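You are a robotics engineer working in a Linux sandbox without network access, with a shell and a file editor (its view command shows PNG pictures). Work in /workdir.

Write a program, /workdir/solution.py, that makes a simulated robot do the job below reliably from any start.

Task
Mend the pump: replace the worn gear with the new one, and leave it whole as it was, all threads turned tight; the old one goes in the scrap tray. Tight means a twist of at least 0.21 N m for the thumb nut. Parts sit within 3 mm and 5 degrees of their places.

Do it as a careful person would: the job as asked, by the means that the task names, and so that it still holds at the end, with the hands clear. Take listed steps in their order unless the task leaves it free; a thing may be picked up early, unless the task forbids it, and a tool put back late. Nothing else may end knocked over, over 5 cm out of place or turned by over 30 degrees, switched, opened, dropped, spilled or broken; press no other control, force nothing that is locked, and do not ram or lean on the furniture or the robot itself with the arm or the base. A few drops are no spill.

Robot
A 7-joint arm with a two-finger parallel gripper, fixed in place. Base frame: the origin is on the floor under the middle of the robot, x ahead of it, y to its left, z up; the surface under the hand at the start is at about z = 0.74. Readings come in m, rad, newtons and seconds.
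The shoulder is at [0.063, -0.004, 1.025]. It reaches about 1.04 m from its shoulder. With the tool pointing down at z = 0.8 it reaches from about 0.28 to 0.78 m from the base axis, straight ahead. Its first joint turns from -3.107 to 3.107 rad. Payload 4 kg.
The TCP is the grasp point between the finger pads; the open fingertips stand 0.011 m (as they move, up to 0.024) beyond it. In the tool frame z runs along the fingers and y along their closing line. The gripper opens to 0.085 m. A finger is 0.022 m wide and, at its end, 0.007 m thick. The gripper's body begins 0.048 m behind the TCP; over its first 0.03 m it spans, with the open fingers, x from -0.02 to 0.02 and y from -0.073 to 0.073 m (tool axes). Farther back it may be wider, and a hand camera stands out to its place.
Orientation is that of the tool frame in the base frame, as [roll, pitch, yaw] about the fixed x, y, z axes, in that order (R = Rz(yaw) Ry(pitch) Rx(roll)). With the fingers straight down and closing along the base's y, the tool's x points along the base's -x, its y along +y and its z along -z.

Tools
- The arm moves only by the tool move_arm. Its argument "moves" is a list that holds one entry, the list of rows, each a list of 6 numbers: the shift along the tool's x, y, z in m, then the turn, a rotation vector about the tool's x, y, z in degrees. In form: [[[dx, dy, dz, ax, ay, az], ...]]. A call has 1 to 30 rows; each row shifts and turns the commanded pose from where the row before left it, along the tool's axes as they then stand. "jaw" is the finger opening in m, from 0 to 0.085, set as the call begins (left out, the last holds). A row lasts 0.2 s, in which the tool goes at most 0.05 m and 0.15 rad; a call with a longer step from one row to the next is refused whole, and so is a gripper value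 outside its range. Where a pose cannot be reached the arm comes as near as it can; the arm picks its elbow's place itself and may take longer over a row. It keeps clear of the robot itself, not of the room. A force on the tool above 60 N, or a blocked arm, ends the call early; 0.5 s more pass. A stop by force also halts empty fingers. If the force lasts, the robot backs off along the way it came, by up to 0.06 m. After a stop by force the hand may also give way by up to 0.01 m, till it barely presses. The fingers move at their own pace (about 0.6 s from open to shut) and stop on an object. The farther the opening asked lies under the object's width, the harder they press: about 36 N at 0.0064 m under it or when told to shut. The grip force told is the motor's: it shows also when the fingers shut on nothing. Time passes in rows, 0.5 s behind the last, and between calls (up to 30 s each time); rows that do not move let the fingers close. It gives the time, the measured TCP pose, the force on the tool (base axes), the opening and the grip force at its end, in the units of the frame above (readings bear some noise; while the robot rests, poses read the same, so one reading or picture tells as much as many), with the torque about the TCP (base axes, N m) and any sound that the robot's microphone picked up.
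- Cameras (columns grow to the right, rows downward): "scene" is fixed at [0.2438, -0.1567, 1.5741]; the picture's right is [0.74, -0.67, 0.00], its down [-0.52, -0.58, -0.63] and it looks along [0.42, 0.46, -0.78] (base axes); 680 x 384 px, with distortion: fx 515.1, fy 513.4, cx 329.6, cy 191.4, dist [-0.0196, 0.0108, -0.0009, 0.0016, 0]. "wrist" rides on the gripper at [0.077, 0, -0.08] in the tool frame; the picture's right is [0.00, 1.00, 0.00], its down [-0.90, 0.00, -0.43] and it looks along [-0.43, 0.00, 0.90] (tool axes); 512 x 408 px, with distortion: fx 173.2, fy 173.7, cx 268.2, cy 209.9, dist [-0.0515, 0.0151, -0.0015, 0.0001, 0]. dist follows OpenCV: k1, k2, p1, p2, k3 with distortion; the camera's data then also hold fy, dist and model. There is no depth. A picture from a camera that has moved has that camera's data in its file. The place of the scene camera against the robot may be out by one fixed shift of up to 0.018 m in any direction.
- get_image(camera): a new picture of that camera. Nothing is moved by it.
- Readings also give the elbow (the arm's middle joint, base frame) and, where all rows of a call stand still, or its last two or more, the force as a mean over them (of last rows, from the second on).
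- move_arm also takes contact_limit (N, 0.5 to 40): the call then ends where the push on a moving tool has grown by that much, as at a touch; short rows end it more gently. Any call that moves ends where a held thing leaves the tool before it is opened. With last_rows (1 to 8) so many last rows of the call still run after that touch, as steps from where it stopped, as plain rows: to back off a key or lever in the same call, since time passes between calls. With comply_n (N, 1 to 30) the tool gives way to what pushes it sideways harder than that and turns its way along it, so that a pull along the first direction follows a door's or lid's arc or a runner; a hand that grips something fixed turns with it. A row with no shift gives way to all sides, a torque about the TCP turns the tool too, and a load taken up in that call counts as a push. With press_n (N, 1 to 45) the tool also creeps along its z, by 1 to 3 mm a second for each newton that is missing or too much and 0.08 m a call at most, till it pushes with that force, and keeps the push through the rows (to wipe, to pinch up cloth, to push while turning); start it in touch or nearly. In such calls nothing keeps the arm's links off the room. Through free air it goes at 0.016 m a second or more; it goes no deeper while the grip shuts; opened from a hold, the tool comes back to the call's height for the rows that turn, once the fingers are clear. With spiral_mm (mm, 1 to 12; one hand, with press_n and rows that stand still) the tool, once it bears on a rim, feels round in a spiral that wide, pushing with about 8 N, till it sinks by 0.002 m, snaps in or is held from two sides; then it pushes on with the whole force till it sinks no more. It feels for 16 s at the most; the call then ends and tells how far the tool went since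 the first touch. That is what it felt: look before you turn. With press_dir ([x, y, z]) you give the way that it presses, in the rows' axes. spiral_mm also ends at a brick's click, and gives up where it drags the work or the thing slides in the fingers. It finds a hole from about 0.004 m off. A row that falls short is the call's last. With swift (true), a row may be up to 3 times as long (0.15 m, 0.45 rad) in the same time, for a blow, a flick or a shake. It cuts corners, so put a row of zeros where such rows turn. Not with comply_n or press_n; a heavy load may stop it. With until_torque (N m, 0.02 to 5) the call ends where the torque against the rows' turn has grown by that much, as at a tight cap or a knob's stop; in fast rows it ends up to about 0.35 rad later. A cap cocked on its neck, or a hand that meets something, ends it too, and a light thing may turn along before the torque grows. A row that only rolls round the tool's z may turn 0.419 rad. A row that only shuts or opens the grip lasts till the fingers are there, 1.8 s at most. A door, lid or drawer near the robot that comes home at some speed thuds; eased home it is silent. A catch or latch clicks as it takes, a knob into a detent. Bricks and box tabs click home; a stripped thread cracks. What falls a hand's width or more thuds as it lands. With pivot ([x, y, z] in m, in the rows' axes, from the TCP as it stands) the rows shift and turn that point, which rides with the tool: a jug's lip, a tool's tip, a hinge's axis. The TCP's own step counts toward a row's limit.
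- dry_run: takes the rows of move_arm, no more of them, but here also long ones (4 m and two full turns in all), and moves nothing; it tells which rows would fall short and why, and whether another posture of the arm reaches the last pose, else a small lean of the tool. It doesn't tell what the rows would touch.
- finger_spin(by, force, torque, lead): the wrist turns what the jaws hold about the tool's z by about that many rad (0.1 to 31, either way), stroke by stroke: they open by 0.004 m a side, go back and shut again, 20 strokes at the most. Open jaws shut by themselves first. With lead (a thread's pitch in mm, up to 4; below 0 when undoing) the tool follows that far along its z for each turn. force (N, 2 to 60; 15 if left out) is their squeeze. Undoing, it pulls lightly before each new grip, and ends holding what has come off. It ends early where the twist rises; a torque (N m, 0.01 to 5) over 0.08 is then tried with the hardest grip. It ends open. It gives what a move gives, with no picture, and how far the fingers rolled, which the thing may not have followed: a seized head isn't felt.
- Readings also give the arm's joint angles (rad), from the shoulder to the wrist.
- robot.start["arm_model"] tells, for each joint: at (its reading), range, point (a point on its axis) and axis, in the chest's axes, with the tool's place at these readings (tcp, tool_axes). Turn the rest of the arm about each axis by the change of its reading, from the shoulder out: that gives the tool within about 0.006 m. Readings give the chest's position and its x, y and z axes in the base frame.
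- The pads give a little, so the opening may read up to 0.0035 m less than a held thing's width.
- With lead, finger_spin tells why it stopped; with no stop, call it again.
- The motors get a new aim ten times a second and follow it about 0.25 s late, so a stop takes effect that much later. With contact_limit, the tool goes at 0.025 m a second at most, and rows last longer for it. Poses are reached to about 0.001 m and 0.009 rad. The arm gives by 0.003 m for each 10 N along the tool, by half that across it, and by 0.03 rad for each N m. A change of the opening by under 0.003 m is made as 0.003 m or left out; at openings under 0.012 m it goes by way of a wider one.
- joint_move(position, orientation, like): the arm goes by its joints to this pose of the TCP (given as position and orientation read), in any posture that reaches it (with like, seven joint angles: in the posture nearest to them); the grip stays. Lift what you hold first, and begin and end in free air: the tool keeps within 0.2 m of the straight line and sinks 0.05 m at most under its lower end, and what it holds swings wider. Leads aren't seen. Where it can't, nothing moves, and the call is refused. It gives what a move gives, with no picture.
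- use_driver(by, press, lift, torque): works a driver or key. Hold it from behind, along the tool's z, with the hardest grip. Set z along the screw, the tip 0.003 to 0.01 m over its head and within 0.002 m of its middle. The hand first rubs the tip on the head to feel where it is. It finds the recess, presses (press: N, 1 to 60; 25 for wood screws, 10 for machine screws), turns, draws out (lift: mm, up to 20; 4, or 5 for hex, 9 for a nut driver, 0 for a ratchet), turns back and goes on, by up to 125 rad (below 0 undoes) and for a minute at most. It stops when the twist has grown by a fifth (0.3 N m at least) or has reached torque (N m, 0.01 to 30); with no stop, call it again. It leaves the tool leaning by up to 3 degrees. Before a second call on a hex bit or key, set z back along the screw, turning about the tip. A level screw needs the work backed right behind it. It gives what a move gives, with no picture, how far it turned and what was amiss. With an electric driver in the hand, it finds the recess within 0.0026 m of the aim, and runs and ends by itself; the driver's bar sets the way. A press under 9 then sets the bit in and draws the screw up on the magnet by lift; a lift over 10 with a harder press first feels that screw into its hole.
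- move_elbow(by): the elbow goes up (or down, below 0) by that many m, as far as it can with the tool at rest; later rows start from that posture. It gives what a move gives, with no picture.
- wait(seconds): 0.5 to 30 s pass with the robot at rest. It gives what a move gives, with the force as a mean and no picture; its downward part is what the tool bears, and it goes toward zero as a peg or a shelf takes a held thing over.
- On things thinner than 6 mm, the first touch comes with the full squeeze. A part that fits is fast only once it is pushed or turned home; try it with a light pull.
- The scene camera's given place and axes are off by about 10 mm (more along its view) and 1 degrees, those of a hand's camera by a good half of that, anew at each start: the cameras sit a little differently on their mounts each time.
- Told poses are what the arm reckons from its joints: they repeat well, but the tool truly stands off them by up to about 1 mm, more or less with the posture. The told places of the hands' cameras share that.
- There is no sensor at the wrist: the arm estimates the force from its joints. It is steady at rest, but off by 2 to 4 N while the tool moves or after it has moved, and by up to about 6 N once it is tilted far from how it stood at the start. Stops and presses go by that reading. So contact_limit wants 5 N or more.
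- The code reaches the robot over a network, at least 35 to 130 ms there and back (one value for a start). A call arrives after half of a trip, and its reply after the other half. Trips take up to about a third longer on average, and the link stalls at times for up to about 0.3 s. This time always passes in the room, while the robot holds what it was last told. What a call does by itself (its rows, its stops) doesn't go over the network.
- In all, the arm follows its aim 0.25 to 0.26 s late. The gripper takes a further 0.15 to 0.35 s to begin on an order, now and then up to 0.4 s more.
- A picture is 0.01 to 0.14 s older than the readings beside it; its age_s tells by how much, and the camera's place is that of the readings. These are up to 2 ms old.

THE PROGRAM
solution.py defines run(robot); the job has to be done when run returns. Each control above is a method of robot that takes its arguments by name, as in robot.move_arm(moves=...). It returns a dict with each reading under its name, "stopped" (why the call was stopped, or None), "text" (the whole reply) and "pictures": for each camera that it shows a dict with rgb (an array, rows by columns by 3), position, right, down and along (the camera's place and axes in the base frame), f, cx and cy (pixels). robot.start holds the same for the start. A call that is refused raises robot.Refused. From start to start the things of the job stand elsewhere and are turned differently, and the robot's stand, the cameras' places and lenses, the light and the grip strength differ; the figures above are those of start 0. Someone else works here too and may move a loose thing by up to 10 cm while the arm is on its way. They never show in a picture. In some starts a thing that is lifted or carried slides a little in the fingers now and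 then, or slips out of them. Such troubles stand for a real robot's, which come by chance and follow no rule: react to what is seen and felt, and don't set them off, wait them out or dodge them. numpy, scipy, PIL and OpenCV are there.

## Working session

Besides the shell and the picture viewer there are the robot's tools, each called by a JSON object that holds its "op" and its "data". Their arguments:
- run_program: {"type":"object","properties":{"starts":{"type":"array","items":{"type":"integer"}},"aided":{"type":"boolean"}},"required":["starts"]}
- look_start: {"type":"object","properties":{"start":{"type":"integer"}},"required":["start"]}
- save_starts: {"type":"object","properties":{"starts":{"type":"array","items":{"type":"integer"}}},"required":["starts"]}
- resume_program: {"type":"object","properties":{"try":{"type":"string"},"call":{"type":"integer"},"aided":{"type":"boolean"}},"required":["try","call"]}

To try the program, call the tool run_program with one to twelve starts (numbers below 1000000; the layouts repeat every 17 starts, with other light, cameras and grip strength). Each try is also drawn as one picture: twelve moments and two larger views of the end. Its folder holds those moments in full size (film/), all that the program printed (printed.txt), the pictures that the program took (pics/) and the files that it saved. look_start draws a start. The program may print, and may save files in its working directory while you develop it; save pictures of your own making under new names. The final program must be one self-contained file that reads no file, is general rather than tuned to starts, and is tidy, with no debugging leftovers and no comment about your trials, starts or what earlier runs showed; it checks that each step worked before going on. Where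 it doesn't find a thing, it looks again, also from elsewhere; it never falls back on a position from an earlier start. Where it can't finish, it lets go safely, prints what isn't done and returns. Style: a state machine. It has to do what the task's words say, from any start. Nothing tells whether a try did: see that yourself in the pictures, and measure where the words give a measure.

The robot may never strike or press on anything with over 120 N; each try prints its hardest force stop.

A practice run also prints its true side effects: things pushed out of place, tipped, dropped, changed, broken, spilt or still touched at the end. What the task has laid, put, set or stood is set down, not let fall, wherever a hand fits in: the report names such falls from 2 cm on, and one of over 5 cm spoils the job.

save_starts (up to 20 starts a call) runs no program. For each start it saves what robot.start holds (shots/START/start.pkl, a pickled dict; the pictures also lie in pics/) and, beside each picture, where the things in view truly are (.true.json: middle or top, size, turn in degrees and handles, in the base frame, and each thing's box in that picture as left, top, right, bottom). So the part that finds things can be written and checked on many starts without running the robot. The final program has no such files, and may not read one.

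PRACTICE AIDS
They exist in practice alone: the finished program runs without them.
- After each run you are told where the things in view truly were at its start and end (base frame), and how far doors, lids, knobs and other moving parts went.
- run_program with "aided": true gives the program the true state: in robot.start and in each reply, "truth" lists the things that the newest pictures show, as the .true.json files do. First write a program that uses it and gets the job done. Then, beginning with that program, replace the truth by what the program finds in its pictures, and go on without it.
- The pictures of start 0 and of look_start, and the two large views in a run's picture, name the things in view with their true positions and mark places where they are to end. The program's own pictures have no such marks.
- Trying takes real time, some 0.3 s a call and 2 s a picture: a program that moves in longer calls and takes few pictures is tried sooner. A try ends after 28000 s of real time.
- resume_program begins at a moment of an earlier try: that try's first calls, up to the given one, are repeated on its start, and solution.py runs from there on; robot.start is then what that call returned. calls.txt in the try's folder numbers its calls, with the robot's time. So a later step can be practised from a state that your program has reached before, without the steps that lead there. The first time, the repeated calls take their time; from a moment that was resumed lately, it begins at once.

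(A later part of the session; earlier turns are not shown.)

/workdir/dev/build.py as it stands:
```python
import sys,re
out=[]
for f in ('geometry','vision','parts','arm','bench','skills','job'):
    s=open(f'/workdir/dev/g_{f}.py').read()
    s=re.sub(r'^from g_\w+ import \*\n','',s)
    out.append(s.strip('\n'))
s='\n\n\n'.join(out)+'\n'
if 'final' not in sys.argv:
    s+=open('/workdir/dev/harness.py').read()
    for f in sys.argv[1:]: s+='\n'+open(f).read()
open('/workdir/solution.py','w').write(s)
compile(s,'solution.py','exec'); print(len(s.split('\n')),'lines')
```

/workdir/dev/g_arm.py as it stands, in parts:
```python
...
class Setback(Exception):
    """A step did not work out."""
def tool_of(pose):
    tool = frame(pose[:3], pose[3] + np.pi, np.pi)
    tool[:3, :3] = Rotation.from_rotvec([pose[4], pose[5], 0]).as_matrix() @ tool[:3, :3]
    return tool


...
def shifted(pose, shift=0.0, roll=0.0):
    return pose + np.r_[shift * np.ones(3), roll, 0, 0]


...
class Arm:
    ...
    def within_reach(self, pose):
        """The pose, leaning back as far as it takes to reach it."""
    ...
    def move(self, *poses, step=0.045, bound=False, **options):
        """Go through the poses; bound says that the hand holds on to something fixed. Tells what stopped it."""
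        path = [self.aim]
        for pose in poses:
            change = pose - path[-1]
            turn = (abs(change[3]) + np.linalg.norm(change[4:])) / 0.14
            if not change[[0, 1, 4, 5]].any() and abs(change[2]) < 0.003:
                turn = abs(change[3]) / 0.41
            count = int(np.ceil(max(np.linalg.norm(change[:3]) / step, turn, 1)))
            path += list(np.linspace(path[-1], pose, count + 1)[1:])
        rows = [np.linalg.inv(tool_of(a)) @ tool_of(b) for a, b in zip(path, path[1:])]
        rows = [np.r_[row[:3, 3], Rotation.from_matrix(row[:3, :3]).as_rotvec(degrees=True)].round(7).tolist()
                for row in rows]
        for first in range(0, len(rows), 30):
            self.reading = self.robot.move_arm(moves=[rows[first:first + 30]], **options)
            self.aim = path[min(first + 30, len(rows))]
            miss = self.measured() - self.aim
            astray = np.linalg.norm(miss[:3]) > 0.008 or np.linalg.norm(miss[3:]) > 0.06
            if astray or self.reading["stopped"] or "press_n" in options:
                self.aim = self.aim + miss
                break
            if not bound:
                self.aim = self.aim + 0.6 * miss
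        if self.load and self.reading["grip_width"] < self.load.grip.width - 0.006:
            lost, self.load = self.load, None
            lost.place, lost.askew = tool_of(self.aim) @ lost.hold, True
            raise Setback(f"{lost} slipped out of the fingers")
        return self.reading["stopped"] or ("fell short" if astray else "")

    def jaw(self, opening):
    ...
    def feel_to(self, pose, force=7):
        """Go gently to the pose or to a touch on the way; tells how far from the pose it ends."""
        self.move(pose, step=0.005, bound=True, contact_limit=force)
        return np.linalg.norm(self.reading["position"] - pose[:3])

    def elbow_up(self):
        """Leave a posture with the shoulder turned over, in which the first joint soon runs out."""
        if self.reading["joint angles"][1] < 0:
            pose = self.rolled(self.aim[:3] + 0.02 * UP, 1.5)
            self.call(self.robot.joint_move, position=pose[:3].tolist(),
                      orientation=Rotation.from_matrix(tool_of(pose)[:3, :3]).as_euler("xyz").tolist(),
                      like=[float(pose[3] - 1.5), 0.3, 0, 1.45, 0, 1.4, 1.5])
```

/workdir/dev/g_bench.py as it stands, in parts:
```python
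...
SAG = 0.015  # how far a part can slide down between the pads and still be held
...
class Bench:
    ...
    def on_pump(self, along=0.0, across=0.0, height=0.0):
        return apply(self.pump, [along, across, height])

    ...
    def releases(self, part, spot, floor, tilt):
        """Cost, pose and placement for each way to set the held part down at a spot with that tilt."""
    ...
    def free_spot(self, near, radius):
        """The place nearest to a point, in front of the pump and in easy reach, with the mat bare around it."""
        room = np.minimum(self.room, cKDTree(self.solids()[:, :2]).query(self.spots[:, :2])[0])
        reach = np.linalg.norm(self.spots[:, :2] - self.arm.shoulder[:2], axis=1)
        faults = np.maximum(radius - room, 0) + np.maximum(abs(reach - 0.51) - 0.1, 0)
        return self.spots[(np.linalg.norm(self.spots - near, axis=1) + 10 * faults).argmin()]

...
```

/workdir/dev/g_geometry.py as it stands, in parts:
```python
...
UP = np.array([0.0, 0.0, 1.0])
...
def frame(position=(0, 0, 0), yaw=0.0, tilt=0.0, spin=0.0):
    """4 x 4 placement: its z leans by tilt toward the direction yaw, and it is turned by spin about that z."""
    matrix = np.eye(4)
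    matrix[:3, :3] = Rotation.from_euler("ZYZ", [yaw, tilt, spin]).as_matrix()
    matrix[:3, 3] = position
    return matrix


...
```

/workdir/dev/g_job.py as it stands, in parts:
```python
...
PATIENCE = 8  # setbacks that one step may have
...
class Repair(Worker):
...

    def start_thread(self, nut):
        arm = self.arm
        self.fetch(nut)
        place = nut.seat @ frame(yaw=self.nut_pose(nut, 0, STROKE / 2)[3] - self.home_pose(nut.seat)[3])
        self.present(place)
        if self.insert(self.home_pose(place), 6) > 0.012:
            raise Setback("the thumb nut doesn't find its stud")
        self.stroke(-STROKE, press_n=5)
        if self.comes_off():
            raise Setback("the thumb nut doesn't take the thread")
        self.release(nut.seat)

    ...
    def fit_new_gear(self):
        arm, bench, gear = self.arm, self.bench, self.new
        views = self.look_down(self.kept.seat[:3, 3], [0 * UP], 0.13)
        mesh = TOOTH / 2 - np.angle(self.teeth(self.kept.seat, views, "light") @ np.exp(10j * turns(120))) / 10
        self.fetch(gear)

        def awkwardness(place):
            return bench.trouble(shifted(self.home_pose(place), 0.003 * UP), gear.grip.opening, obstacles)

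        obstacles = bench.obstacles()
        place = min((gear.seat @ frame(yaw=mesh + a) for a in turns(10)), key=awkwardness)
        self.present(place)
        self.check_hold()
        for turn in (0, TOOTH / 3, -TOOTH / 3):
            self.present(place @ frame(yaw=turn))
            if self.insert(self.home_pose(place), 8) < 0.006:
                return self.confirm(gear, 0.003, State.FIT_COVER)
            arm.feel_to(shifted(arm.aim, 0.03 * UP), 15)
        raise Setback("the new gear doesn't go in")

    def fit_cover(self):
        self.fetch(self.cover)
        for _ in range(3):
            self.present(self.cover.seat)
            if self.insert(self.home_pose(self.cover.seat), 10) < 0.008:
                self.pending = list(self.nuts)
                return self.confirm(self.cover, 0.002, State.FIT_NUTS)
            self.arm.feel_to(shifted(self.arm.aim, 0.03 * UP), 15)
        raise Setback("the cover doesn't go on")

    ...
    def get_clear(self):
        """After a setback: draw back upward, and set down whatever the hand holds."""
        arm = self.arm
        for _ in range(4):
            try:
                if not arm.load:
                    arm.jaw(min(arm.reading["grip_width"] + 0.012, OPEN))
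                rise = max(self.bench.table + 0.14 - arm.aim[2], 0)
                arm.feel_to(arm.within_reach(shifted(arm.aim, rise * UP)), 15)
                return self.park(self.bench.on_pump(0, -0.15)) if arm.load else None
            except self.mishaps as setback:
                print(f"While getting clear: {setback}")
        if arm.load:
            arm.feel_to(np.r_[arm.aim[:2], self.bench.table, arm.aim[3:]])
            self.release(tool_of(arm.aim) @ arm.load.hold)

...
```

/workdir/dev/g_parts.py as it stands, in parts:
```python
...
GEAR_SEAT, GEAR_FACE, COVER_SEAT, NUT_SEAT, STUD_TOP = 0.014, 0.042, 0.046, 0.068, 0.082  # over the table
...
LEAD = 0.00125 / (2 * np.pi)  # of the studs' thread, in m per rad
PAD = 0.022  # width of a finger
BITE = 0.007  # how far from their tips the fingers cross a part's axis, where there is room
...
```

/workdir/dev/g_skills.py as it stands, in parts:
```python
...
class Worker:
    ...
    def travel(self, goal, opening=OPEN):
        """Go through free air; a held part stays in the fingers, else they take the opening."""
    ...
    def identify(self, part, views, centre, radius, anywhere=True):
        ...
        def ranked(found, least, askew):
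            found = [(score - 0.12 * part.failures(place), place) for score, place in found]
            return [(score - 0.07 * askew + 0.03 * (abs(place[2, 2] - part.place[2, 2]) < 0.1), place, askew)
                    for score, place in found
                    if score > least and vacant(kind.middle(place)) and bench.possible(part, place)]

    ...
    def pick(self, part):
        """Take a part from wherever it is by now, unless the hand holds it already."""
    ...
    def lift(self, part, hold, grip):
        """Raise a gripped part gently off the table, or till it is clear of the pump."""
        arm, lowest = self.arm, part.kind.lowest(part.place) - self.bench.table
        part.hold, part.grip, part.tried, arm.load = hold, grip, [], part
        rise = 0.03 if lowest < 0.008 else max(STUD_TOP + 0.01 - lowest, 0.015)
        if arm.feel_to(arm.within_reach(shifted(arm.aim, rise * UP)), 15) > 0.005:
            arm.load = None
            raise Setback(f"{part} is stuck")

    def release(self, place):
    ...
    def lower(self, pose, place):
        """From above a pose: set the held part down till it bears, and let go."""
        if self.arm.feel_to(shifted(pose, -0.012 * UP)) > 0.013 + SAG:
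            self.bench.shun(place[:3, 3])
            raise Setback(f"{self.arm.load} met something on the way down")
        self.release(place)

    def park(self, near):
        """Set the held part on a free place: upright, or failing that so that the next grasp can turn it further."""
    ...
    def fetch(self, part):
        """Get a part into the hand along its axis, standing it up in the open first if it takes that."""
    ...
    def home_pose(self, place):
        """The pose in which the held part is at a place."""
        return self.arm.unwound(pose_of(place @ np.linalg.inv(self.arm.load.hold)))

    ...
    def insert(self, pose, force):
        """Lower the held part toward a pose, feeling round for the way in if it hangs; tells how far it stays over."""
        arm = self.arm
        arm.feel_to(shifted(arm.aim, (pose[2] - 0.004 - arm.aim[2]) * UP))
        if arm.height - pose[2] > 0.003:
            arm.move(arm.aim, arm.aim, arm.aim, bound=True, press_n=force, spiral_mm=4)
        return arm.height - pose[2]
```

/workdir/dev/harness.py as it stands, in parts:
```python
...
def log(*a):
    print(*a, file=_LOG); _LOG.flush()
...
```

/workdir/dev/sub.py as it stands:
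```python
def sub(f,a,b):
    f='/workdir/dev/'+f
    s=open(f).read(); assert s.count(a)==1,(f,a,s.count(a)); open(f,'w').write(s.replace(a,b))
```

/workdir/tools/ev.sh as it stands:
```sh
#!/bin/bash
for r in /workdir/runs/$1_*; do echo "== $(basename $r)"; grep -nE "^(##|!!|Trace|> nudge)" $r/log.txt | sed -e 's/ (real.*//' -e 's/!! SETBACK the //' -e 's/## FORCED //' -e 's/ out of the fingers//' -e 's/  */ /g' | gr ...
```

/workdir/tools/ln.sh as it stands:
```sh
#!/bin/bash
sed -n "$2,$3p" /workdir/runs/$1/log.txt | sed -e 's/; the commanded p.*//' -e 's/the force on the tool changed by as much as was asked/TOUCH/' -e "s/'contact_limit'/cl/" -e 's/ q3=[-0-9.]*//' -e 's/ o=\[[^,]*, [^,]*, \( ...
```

```bash
cd /workdir/dev; grep -l "is stuck" ../runs/*/log.txt ../runs/*/printed.txt 2>/dev/null; echo "lifts: $(cat ../runs/0[23]*/log.txt | grep -c '^< lift')"; grep -h -A0 -E "## SAG new gear|^< check_hold" ../runs/037_*/log.txt | cut -c1-70 | paste - - ; python3 - <<'E'
from sub import sub
sub('g_arm.py','''            lost, self.load = self.load, None
            lost.place, lost.askew = tool_of(self.aim) @ lost.hold, True
            raise Setback(f"{lost} slipped out of the fingers")
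        return self.reading["stopped"] or ("fell short" if astray else "")
''','''            self.lose("slipped out of the fingers")
        return self.reading["stopped"] or ("fell short" if astray else "")

    def lose(self, how):
        """Give up the held part; it has to be looked for about where the hand is."""
        part, self.load = self.load, None
        part.place, part.askew = tool_of(self.aim) @ part.hold, True
        raise Setback(f"{part} {how}")
''')
sub('g_arm.py','''    def elbow_up(self):''','''    def draw_up(self, rise):
        """Rise gently; a held part that doesn't come along is left where it is."""
        short = self.feel_to(self.within_reach(shifted(self.aim, rise * UP)), 15)
        if self.load and short > 0.005 and "force" in (self.reading["stopped"] or ""):
            self.lose("is stuck")

    def elbow_up(self):''')
sub('g_skills.py','''        rise = 0.03 if lowest < 0.008 else max(STUD_TOP + 0.01 - lowest, 0.015)
        if arm.feel_to(arm.within_reach(shifted(arm.aim, rise * UP)), 15) > 0.005:
            arm.load = None
            raise Setback(f"{part} is stuck")
''','''        arm.draw_up(0.03 if lowest < 0.008 else max(STUD_TOP + 0.01 - lowest, 0.015))
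''')
sub('g_skills.py','0.03 * (abs(place[2, 2] - part.place[2, 2]) < 0.1)','0.03 * (place[2, 2] > 0.9)')
sub('g_job.py','''            arm.feel_to(shifted(arm.aim, 0.03 * UP), 15)
        raise Setback("the new''','''            arm.draw_up(0.03)
        raise Setback("the new''')
sub('g_job.py','''            self.arm.feel_to(shifted(self.arm.aim, 0.03 * UP), 15)
''','''            self.arm.draw_up(0.03)
''')
sub('g_job.py','self.home_pose(self.cover.seat), 10) < 0.008:','self.home_pose(self.cover.seat), 10) < SAG:')
sub('g_job.py','''                rise = max(self.bench.table + 0.14 - arm.aim[2], 0)
                arm.feel_to(arm.within_reach(shifted(arm.aim, rise * UP)), 15)
''','''                arm.draw_up(max(self.bench.table + 0.14 - arm.aim[2], 0))
''')
sub('g_job.py','''    def start_thread(self, nut):
        arm = self.arm
''','''    def start_thread(self, nut):
''')
sub('g_job.py','if self.insert(self.home_pose(place), 6) > 0.012:','if self.insert(shifted(self.home_pose(place), THREAD * UP), 6) > SAG:')
sub('g_parts.py','''PAD = 0.022''','''THREAD = 0.007  # how far over its seat a nut meets the thread
PAD = 0.022''')
E
cat > m_tilt.py <<'E'
import random
def drive(job, step):
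    for k in range(PATIENCE + 1):
        try:
            step(); log('## OK after', k); return
        except Setback as e:
            print(e); job.get_clear()
    log('## FAILED'); raise RuntimeError('gave up')
def MODE(job):
    rng = random.Random(int(job.robot.start['pictures']['scene']['rgb'].astype(int).sum()))
    for step in (job.find_pump, job.survey, job.remove_nuts, job.remove_nuts): drive(job, step)
    bench = job.bench
    def tilt(nut):
        job.pick(nut)
        spot = bench.free_spot(bench.on_pump(rng.uniform(-0.1, 0.1), -0.15), 0.1)
        ways = list(bench.releases(nut, spot, bench.table, 0.91))
        _, pose, place = rng.choice(ways)
        job.travel(shifted(pose, 0.025 * UP)); job.lower(pose, place)
        nut.place, nut.askew = frame(place[:3, 3] + 0.05 * UP), True
        log('## TILTED')
    def setup(nut):
        job.fetch(nut); log('## FETCHED'); job.park(bench.on_pump(0, -0.15))
    for nut in job.nuts:
        drive(job, lambda: tilt(nut)); drive(job, lambda: setup(nut)); drive(job, lambda: tilt(nut))
    job.pending = list(job.nuts)
    for step in (job.fit_nuts, job.fit_nuts, job.tighten_nuts, job.tighten_nuts): drive(job, step)
E
python3 build.py m_tilt.py; awk 'length>120{print FILENAME": "FNR}' g_*.py
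```

```text
lifts: 285
## SAG new gear 4.8	--
< check_hold [-0.0008 -0.      0.0648] tilt 179.9 yaw 40.3	--
## SAG new gear 9.2	--
< check_hold [-0.0012  0.      0.0647] tilt 180.0 yaw 54.7	--
## SAG new gear 5.7	--
< check_hold [-0.001  -0.      0.0649] tilt 179.9 yaw 23.1	--
## SAG new gear 9.7	--
< check_hold [-0.0011  0.      0.0707] tilt 179.9 yaw 19.1	--
## SAG new gear 8.3	--
< check_hold [-0.0004  0.      0.0655] tilt 179.9 yaw 35.8	--
## SAG new gear 8.7	--
< check_hold [ 0.0008 -0.      0.0649] tilt 179.9 yaw 126.6	--
## SAG new gear 6.4	--
< check_hold [-0.0003  0.      0.0654] tilt 179.7 yaw 38.9	
1498 lines
```

{"op": "run_program", "data": {"starts": [2,7,12,13,14,27], "aided": true}}

```text
start 2: the program ran to its end; ended at 1977 s after 1083 calls; force stops 0; side effects: mp nut is still touched; picture: runs/038_start2/film.png
truly, at the start (base frame, m): new gear middle [0.689, 0.311, 0.765], turned 0.0 degrees; pump gasket middle [0.61, 0.25, 0.791], turned -90.0 degrees; pump cover middle [0.61, 0.25, 0.797], turned -90.0 degrees; thumb nut middle [0.61, 0.304, 0.817], turned -90.0 degrees; thumb nut middle [0.61, 0.196, 0.817], turned -90.0 degrees; scrap tray top [0.679, 0.043, 0.744], turned 180.0 degrees; scrap tray middle [0.679, 0.043, 0.752], turned 180.0 degrees
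truly, at the end (base frame, m): new gear middle [0.689, 0.311, 0.765], turned 0.0 degrees; pump gasket middle [0.61, 0.25, 0.791], turned -90.0 degrees; pump cover middle [0.61, 0.25, 0.797], turned -90.0 degrees; thumb nut middle [0.61, 0.304, 0.818], turned -32.0 degrees; scrap tray top [0.679, 0.043, 0.744], turned 180.0 degrees
the thumb nut slipped out of the fingers
the thumb nut met something on the way down
the thumb nut slipped out of the fingers
the thumb nut isn't to be seen
the thumb nut isn't to be seen
the thumb nut isn't to be seen
the thumb nut isn't to be seen
the thumb nut isn't to be seen
the thumb nut isn't to be seen
the thumb nut isn't to be seen
the thumb nut isn't to be seen
Traceback (most recent call last):
  File "solution.py", line 1466, in run
    MODE(JOB)
    ~~~~^^^^^
  File "solution.py", line 1497, in MODE
    for step in (job.fit_nuts, job.fit_nuts, job.tighten_nuts, job.tighten_nuts): drive(job, step)
                                                                                  ~~~~~^^^^^^^^^^^
  File "solution.py", line 1479, in drive
    log('## FAILED'); raise RuntimeError('gave up')
                      ^^^^^^^^^^^^^^^^^^^^^^^^^^^^^
RuntimeError: gave up

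start 7: the program ran to its end; ended at 1026 s after 500 calls; force stops 0; side effects: none; picture: runs/038_start7/film.png
truly, at the start (base frame, m): new gear middle [0.733, 0.184, 0.765], turned 123.0 degrees; pump gasket middle [0.66, 0.3, 0.791], turned -90.0 degrees; pump cover middle [0.66, 0.3, 0.797], turned -90.0 degrees; thumb nut middle [0.66, 0.354, 0.817], turned -90.0 degrees; thumb nut middle [0.66, 0.246, 0.817], turned -90.0 degrees; scrap tray top [0.533, 0.237, 0.744], turned -151.0 degrees; scrap tray middle [0.533, 0.237, 0.752], turned -151.0 degrees
truly, at the end (base frame, m): new gear middle [0.733, 0.184, 0.765], turned 123.0 degrees; pump gasket middle [0.66, 0.3, 0.791], turned -90.0 degrees; pump cover middle [0.66, 0.3, 0.797], turned -90.0 degrees; thumb nut middle [0.66, 0.246, 0.817], turned 11.0 degrees; thumb nut middle [0.66, 0.354, 0.817], turned 173.0 degrees; scrap tray top [0.533, 0.237, 0.744], turned -151.0 degrees; scrap tray middle [0.533, 0.237, 0.752], turned -151.0 degrees; leaflet middle [0.849, 0.466, 0.873], turned -76.0 degrees

start 12: the program ran to its end; ended at 1009 s after 483 calls; force stops 0; side effects: none; picture: runs/038_start12/film.png
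truly, at the start (base frame, m): new gear middle [0.2, -0.469, 0.765], turned 53.0 degrees; pump gasket middle [0.35, -0.61, 0.791], turned 180.0 degrees; pump cover middle [0.35, -0.61, 0.797], turned 180.0 degrees; thumb nut middle [0.404, -0.61, 0.817], turned -180.0 degrees; thumb nut middle [0.296, -0.61, 0.817], turned -180.0 degrees; scrap tray top [0.182, -0.681, 0.744], turned 16.0 degrees
truly, at the end (base frame, m): new gear middle [0.2, -0.469, 0.765], turned 53.0 degrees; pump gasket middle [0.35, -0.61, 0.791], turned -180.0 degrees; pump cover middle [0.35, -0.61, 0.797], turned 180.0 degrees; thumb nut middle [0.296, -0.61, 0.817], turned -103.0 degrees; thumb nut middle [0.404, -0.61, 0.817], turned 83.0 degrees; scrap tray top [0.182, -0.681, 0.744], turned 16.0 degrees; leaflet middle [0.508, -0.845, 0.873], turned 175.0 degrees; scrap tray middle [0.182, -0.681, 0.752], turned 16.0 degrees

start 13: the program ran to its end; ended at 1012 s after 483 calls; force stops 0; side effects: none; picture: runs/038_start13/film.png
truly, at the start (base frame, m): new gear middle [0.539, 0.098, 0.764], turned 141.0 degrees; pump gasket middle [0.61, 0.3, 0.791], turned -90.0 degrees; pump cover middle [0.61, 0.3, 0.797], turned -90.0 degrees; thumb nut middle [0.61, 0.354, 0.817], turned -90.0 degrees; thumb nut middle [0.61, 0.246, 0.817], turned -90.0 degrees; scrap tray top [0.654, 0.06, 0.744], turned 81.0 degrees; scrap tray middle [0.654, 0.06, 0.752], turned 81.0 degrees
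truly, at the end (base frame, m): new gear middle [0.539, 0.098, 0.764], turned 141.0 degrees; pump gasket middle [0.61, 0.3, 0.791], turned -90.0 degrees; pump cover middle [0.61, 0.3, 0.797], turned -90.0 degrees; thumb nut middle [0.61, 0.246, 0.817], turned 46.0 degrees; thumb nut middle [0.61, 0.354, 0.817], turned -160.0 degrees; scrap tray top [0.654, 0.06, 0.744], turned 81.0 degrees; leaflet middle [0.816, 0.394, 0.873], turned -83.0 degrees; scrap tray middle [0.654, 0.06, 0.752], turned 81.0 degrees

start 14: the program ran to its end; ended at 1163 s after 602 calls; force stops 0; side effects: none; picture: runs/038_start14/film.png
truly, at the start (base frame, m): new gear middle [0.691, 0.08, 0.758], turned -59.0 degrees; pump gasket middle [0.66, 0.25, 0.791], turned -90.0 degrees; pump cover middle [0.66, 0.25, 0.797], turned -90.0 degrees; thumb nut middle [0.66, 0.304, 0.817], turned -90.0 degrees; thumb nut middle [0.66, 0.196, 0.817], turned -90.0 degrees; scrap tray top [0.751, 0.01, 0.744], turned -91.0 degrees
truly, at the end (base frame, m): new gear middle [0.691, 0.08, 0.758], turned -59.0 degrees; pump gasket middle [0.66, 0.25, 0.791], turned -90.0 degrees; pump cover middle [0.66, 0.25, 0.797], turned -90.0 degrees; thumb nut middle [0.66, 0.304, 0.817], turned -52.0 degrees; thumb nut middle [0.66, 0.196, 0.817], turned 37.0 degrees; scrap tray top [0.751, 0.01, 0.744], turned -91.0 degrees; leaflet middle [0.838, 0.31, 0.873], turned -89.0 degrees; scrap tray middle [0.751, 0.01, 0.752], turned -91.0 degrees
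the fingers didn't get hold of the thumb nut
the thumb nut met something on the way down
the thumb nut met something on the way down
the thumb nut met something on the way down

start 27: the program ran to its end; ended at 1027 s after 483 calls; force stops 0; side effects: none; picture: runs/038_start27/film.png
truly, at the start (base frame, m): new gear middle [0.457, 0.24, 0.765], turned 146.0 degrees; pump gasket middle [0.61, 0.3, 0.791], turned -90.0 degrees; pump cover middle [0.61, 0.3, 0.797], turned -90.0 degrees; thumb nut middle [0.61, 0.354, 0.817], turned -90.0 degrees; thumb nut middle [0.61, 0.246, 0.817], turned -90.0 degrees; scrap tray top [0.486, 0.128, 0.744], turned -5.0 degrees; scrap tray middle [0.486, 0.128, 0.752], turned -5.0 degrees
truly, at the end (base frame, m): new gear middle [0.457, 0.24, 0.765], turned 146.0 degrees; pump gasket middle [0.61, 0.3, 0.791], turned -90.0 degrees; pump cover middle [0.61, 0.3, 0.797], turned -90.0 degrees; thumb nut middle [0.61, 0.354, 0.817], turned -121.0 degrees; thumb nut middle [0.61, 0.246, 0.817], turned 0.0 degrees; scrap tray top [0.486, 0.128, 0.744], turned -5.0 degrees; scrap tray middle [0.486, 0.128, 0.752], turned -5.0 degrees; leaflet middle [0.892, 0.259, 0.873], turned -88.0 degrees
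the thumb nut doesn't take the thread
```

```bash
cd /workdir; tools/ev.sh 038 | sed 's/thumb nut/nut/g' | cut -c1-700; n=$(grep -n "slipped" runs/038_start2/log.txt | head -1 | cut -d: -f1); tools/ln.sh 038_start2 $((n-8)) $((n+150)) 170 | grep -v "image *$\|jaw': 0.085\|move1 t=" | head -110
```

```text
== 038_start12
213:## TILTED;263:## FETCHED;297:## TILTED;332:## TILTED;382:## FETCHED;411:## TILTED;
== 038_start13
221:## TILTED;271:## FETCHED;302:## TILTED;337:## TILTED;386:## FETCHED;417:## TILTED;
== 038_start14
220:## TILTED;271:## FETCHED;302:## TILTED;327:## TILTED;411:fingers didn't get hold of the nut;445:## FETCHED;449:nut met something on the way down;484:## FETCHED;488:nut met something on the way down;525:## FETCHED;529:nut met something on the way down;558:## FETCHED;564:## OK after 4;589:## TILTED;
== 038_start2
188:nut slipped;276:## OK after 1;300:## TILTED;350:## FETCHED;380:## TILTED;417:## TILTED;476:## FETCHED;480:nut met something on the way down;510:## FETCHED;516:## OK after 1;541:## TILTED;738:nut slipped;862:nut isn't to be seen;966:nut isn't to be seen;1071:nut isn't to be seen;1185:nut isn't to be seen;1289:nut isn't to be seen;1399:nut isn't to be seen;1508:nut isn't to be seen;1621:nut isn't to be seen;1625:## FAILED;1626:Traceback (most recent call last):;
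== 038_start27
210:## TILTED;259:## FETCHED;289:## TILTED;316:## TILTED;364:## FETCHED;394:## TILTED;572:nut doesn't take the thread;660:## OK after 1;
== 038_start7
215:## TILTED;264:## FETCHED;318:## TILTED;345:## TILTED;395:## FETCHED;435:## TILTED;
 [146] move13 t=315.1 p=[0.6092 0.195 0.843 ] h=2.842 q7=1.95 F=[0.9, 0.6, -1.9] Mz=-0.02 w=0.0282 
> lift thumb nut (real 546)
 [148] move5 {cl: 15} t=317.5 p=[0.6097 0.1955 0.8726] h=2.838 q7=1.97 F=[0.1, -0.4, -2.1] Mz=0.01 w=0.0282 
< lift [0. 0. 0.0276] tilt 180.0 yaw 180.0 Grip(width=0.0275, opening=0.044, low=0.0035, high=0.0165, cost=0)
> pick thumb nut (real 549)
> park (real 549)
 [149] move7 t=319.7 p=[0.489 0.1213 0.7921] h=2.623 q7=1.54 F=[-0.6, -0.6, -2.7] Mz=0.03 w=0.0 stopped in row 7: the held thing left the tool
!! SETBACK the thumb nut slipped out of the fingers
> get_clear (real 552)
 [150] move1 {'jaw': 0.012} t=320.9 p=[0.4888 0.1215 0.7917] h=2.623 q7=1.54 F=[-0.8, -0.6, -2.2] Mz=0.04 w=0.0122 
 [151] move18 {cl: 15} t=325.1 p=[0.4893 0.1214 0.879 ] h=2.621 q7=1.66 F=[-0.2, -0.3, -1.5] Mz=-0.12 w=0.0122 
> remove_nuts (real 557)
 T thumb nut [0.49, 0.382, 0.749] y36.0 t0 
 T thumb nut [0.522, 0.087, 0.757] y58.0 t117
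 search thumb nut 3 0.81 [0.5224 0.0846 0.7484] t0 y1.4 | 0.80 [0.524 0.0846 0.7518] t52 y-173.2 | 0.80 [0.5231 0.083 0.7518] t52 y112.6
< identify 0.844241111278534 [0.5224 0.0846 0.7484] t0 askew True
> pick thumb nut (real 573)
 search thumb nut 3 0.78 [0.5219 0.0858 0.7524] t90 y65.3 | 0.76 [0.5224 0.0857 0.7525] t91 y141.6 | 0.75 [0.5231 0.0844 0.7484] t0 y1.5
< identify 0.7806780338287354 [0.5219 0.0858 0.7524] t90 askew True
 [164] move4 {'jaw': 0.044} t=341.8 p=[0.5261 0.0824 0.8143] h=2.333 q7=1.47 F=[-0.1, -0.8, -1.8] Mz=0.11 w=0.0442 
 search thumb nut 4 0.78 [0.5222 0.0856 0.7526] t91 y64.3 | 0.75 [0.5235 0.0843 0.7484] t0 y2.3 | 0.74 [0.5226 0.0831 0.7518] t52 y78.3
< identify 0.7780675292015076 [0.5222 0.0856 0.7526] t91 askew True
 [170] move9 {cl: 8} t=348.6 p=[0.5255 0.0819 0.7687] h=2.335 q7=1.43 F=[-0.3, -0.2, -1.6] Mz=-0.01 w=0.0442 
 [171] move1 {'jaw': 0} t=350.5 p=[0.5255 0.0817 0.7689] h=2.335 q7=1.43 F=[-0.4, -0.1, -1.6] Mz=0.0 w=0.0282 
> lift thumb nut (real 598)
 [172] move7 {cl: 15} t=352.5 p=[0.5259 0.082 0.7994] h=2.334 q7=1.47 F=[-0.2, -0.3, -3.2] Mz=-0.05 w=0.0282 
< lift [ 0.0142 -0. 0.0165] tilt 90.0 yaw 90.3 Grip(width=0.0275, opening=0.044, low=0.0035, high=0.0165, cost=0)
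> park (real 602)
 [173] move27 t=362.9 p=[0.4658 0.1205 0.7929] h=-0.785 q7=-1.22 F=[0.6, 0.3, -2.3] Mz=-0.03 w=0.0282 
 [174] move8 {cl: 7} t=364.9 p=[0.4662 0.1206 0.7691] h=-0.785 q7=-1.23 F=[-0.1, -1.2, -0.3] Mz=0.0 w=0.0282 stopped in row 7: TOUCH
 [175] move1 {'jaw': 0.044} t=366.1 p=[0.4662 0.1205 0.769 ] h=-0.785 q7=-1.23 F=[0.4, -1.2, -1.3] Mz=0.0 w=0.0445 
> pick thumb nut (real 626)
 T thumb nut [0.489, 0.093, 0.749] y175.0 t0
 search thumb nut 3 0.81 [0.4879 0.0926 0.7484] t0 y-4.1 | 0.77 [0.4883 0.0914 0.7518] t53 y106.9 | 0.77 [0.4891 0.092 0.7518] t53 y146.8
< identify 0.8353491115570069 [0.4879 0.0926 0.7484] t0 askew False
 [183] move5 {'jaw': 0.044} t=376.1 p=[0.488 0.092 0.8116] h=-0.785 q7=-1.11 F=[-1.1, 0.0, -2.1] Mz=-0.04 w=0.0442 
 T thumb nut [0.439, 0.071, 0.75] y171.0 t0
 search thumb nut 4 0.81 [0.4879 0.0926 0.7484] t0 y-3.0 | 0.77 [0.4883 0.0914 0.7518] t53 y107.3 | 0.77 [0.4882 0.0938 0.7518] t52 y-109.9
< identify 0.8356934475898743 [0.4879 0.0926 0.7484] t0 askew False
 T thumb nut [0.438, 0.071, 0.749] y171.0 t0
 search thumb nut 3 0.81 [0.4375 0.071 0.7484] t0 y1.2 | 0.78 [0.4363 0.0702 0.7518] t53 y33.8 | 0.78 [0.4363 0.0724 0.7518] t53 y-42.1
< identify 0.8434628534317017 [0.4375 0.071 0.7484] t0 askew False
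 search thumb nut 3 0.81 [0.4375 0.0708 0.7484] t0 y-0.5 | 0.79 [0.4369 0.0721 0.7518] t53 y-72.6 | 0.79 [0.4366 0.0718 0.7518] t53 y-41.0
< identify 0.8416983771324158 [0.4375 0.0708 0.7484] t0 askew False
 [197] move5 {'jaw': 0.044} t=392.9 p=[0.4371 0.0709 0.8182] h=-0.785 q7=-1.05 F=[0.1, -0.6, -1.6] Mz=0.11 w=0.0445 
 search thumb nut 4 0.81 [0.4374 0.0708 0.7484] t0 y-0.5 | 0.79 [0.4369 0.0721 0.7518] t53 y-72.6 | 0.79 [0.4366 0.0718 0.7518] t53 y-40.8
< identify 0.8416236925125122 [0.4374 0.0708 0.7484] t0 askew False
 [199] move9 {cl: 8} t=396.2 p=[0.4373 0.0702 0.7734] h=-0.785 q7=-1.08 F=[-0.3, -1.0, -1.3] Mz=0.21 w=0.0442 
 [200] move1 {'jaw': 0} t=397.9 p=[0.437 0.0708 0.7733] h=-0.784 q7=-1.09 F=[-1.1, -0.3, -1.3] Mz=0.07 w=0.0275 
> lift thumb nut (real 676)
 [201] move7 {cl: 15} t=399.9 p=[0.4372 0.0709 0.8029] h=-0.786 q7=-1.07 F=[-0.1, 0.0, -0.7] Mz=-0.14 w=0.0275 
< lift [ 0.0001 -0. 0.0344] tilt 179.7 yaw -44.4 Grip(width=0.0275, opening=0.044, low=0.0035, high=0.0165, cost=0)
> park (real 679)
 [202] move6 t=401.8 p=[0.4891 0.1216 0.7981] h=-0.786 q7=-1.17 F=[-0.4, 0.3, -1.6] Mz=0.06 w=0.0275 
 [203] move8 {cl: 7} t=403.9 p=[0.4897 0.122 0.7732] h=-0.784 q7=-1.17 F=[-0.8, -0.1, -1.2] Mz=0.16 w=0.0275 stopped in row 7: TOUCH
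 [204] move1 {'jaw': 0.044} t=405.2 p=[0.4897 0.122 0.7732] h=-0.784 q7=-1.17 F=[-0.8, 0.0, -1.8] Mz=0.15 w=0.0445 
 [205] move2 t=406.2 p=[0.4887 0.1211 0.8186] h=-0.785 q7=-1.15 F=[1.4, 0.4, -2.4] Mz=-0.06 w=0.0445 
## OK after 1
> pick thumb nut (real 688)
 T thumb nut [0.49, 0.122, 0.749] y171.0 t0
 search thumb nut 3 0.81 [0.4895 0.3815 0.7484] t0 y2.5 | 0.79 [0.4891 0.383 0.7518] t53 y-76.8 | 0.79 [0.4893 0.3808 0.7518] t52 y70.1
< identify 0.8373518872261048 [0.4895 0.3815 0.7484] t0 askew False
 [212] move5 {'jaw': 0.044} t=416.9 p=[0.4895 0.3819 0.8111] h=-0.785 q7=-1.58 F=[-1.1, -0.4, -1.6] Mz=0.0 w=0.0445 
 search thumb nut 4 0.81 [0.4895 0.3815 0.7484] t0 y3.1 | 0.79 [0.4891 0.383 0.7518] t53 y-73.8 | 0.79 [0.4893 0.3808 0.7518] t52 y69.9
< identify 0.8375919151306153 [0.4895 0.3815 0.7484] t0 askew False
 [214] move9 {cl: 8} t=420.1 p=[0.4897 0.3818 0.7655] h=-0.785 q7=-1.58 F=[-0.4, -1.4, -1.3] Mz=0.11 w=0.0448 
 [215] move1 {'jaw': 0} t=421.8 p=[0.4898 0.3818 0.7658] h=-0.785 q7=-1.58 F=[-0.3, -1.5, -1.2] Mz=0.11 w=0.0275 
> lift thumb nut (real 711)
 [216] move7 {cl: 15} t=423.8 p=[0.4895 0.3817 0.7968] h=-0.785 q7=-1.57 F=[-0.4, -0.2, -2.3] Mz=-0.11 w=0.0275 
< lift [0. 0. 0.0269] tilt 179.9 yaw -48.1 Grip(width=0.0275, opening=0.044, low=0.0035, high=0.0165, cost=0)
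 [217] move30 t=430.6 p=[0.4568 0.2165 0.7865] h=1.83 q7=1.32 F=[-2.0, -1.8, -2.1] Mz=-0.64 w=0.0275 
 [218] move8 {cl: 7} t=432.7 p=[0.457 0.2172 0.763 ] h=1.833 q7=1.34 F=[-2.1, -1.7, -0.5] Mz=-0.68 w=0.0275 stopped in row 7: TOUCH
 [219] move1 {'jaw': 0.044} t=433.7 p=[0.4569 0.2172 0.763 ] h=1.833 q7=1.34 F=[-2.4, -1.1, -1.2] Mz=-0.69 w=0.0442 
 [220] move2 t=434.7 p=[0.4661 0.1825 0.7905] h=1.835 q7=1.38 F=[-2.8, -1.3, -2.6] Mz=-0.75 w=0.0442 
## TILTED
## OK after 0
> pick thumb nut (real 729)
 T thumb nut [0.455, 0.23, 0.752] y-171.0 t52
 search thumb nut 3 0.78 [0.4545 0.2294 0.7518] t53 y-69.1 | 0.74 [0.4545 0.228 0.7484] t180 y-177.5 | 0.72 [0.4538 0.2286 0.7518] t53 y-42.0
< identify 0.7807108163833618 [0.4545 0.2294 0.7518] t53 askew True
 [227] move10 {'jaw': 0.044} t=446.2 p=[0.469 0.1812 0.7899] h=1.852 q7=1.43 F=[-3.3, -2.4, -0.8] Mz=-0.87 w=0.0442 
 search thumb nut 4 0.78 [0.4544 0.2294 0.7518] t53 y-68.4 | 0.74 [0.4545 0.228 0.7484] t180 y-177.3 | 0.72 [0.4538 0.2286 0.7518] t53 y-42.0
< identify 0.7817314863204956 [0.4544 0.2294 0.7518] t53 askew True
 [229] move5 {'jaw': 0.044} t=448.8 p=[0.4702 0.1807 0.7891] h=1.871 q7=1.44 F=[-2.1, -1.3, -1.3] Mz=-0.67 w=0.0442 
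 [232] move10 {cl: 8} t=453.1 p=[0.4588 0.2157 0.7623] h=1.88 q7=1.41 F=[-2.9, -1.5, -1.7] Mz=-0.73 w=0.0442 
 [233] move1 {'jaw': 0} t=455.0 p=[0.4589 0.2157 0.7631] h=1.871 q7=1.41 F=[-2.1, -0.6, -2.1] Mz=-0.66 w=0.0272 
> lift thumb nut (real 757)
 [234] move7 {cl: 15} t=457.0 p=[0.4593 0.2151 0.7925] h=1.871 q7=1.39 F=[-3.2, -1.1, -2.6] Mz=-0.76 w=0.0272 
< lift [-0.0004 0. 0.0279] tilt 180.0 yaw 177.4 Grip(width=0.0275, opening=0.044, low=0.0035, high=0.0165, cost=0)
> pick thumb nut (real 761)
> park (real 761)
 [235] move11 t=459.9 p=[0.4581 0.2501 0.7918] h=1.833 q7=0.57 F=[-1.5, -0.7, -1.5] Mz=0.14 w=0.0269 
 [236] move8 {cl: 7} t=462.1 p=[0.4571 0.2495 0.7668] h=1.833 q7=0.55 F=[0.1, 0.4, -1.2] Mz=0.06 w=0.0269 stopped in row 8: TOUCH
 [237] move1 {'jaw': 0.044} t=463.3 p=[0.4571 0.2495 0.7667] h=1.833 q7=0.55 F=[0.4, 0.4, -1.7] Mz=0.04 w=0.0442 
 [238] move2 t=464.4 p=[0.4564 0.2495 0.8124] h=1.833 q7=0.60 F=[-0.3, -0.2, -1.5] Mz=0.0 w=0.0442 
> pick thumb nut (real 773)
 T thumb nut [0.457, 0.25, 0.749] y180.0 t0
 search thumb nut 3 0.81 [0.4568 0.2495 0.7484] t0 y-3.8 | 0.79 [0.4577 0.2495 0.7518] t52 y-173.8 | 0.79 [0.4576 0.2492 0.7518] t52 y152.7
```

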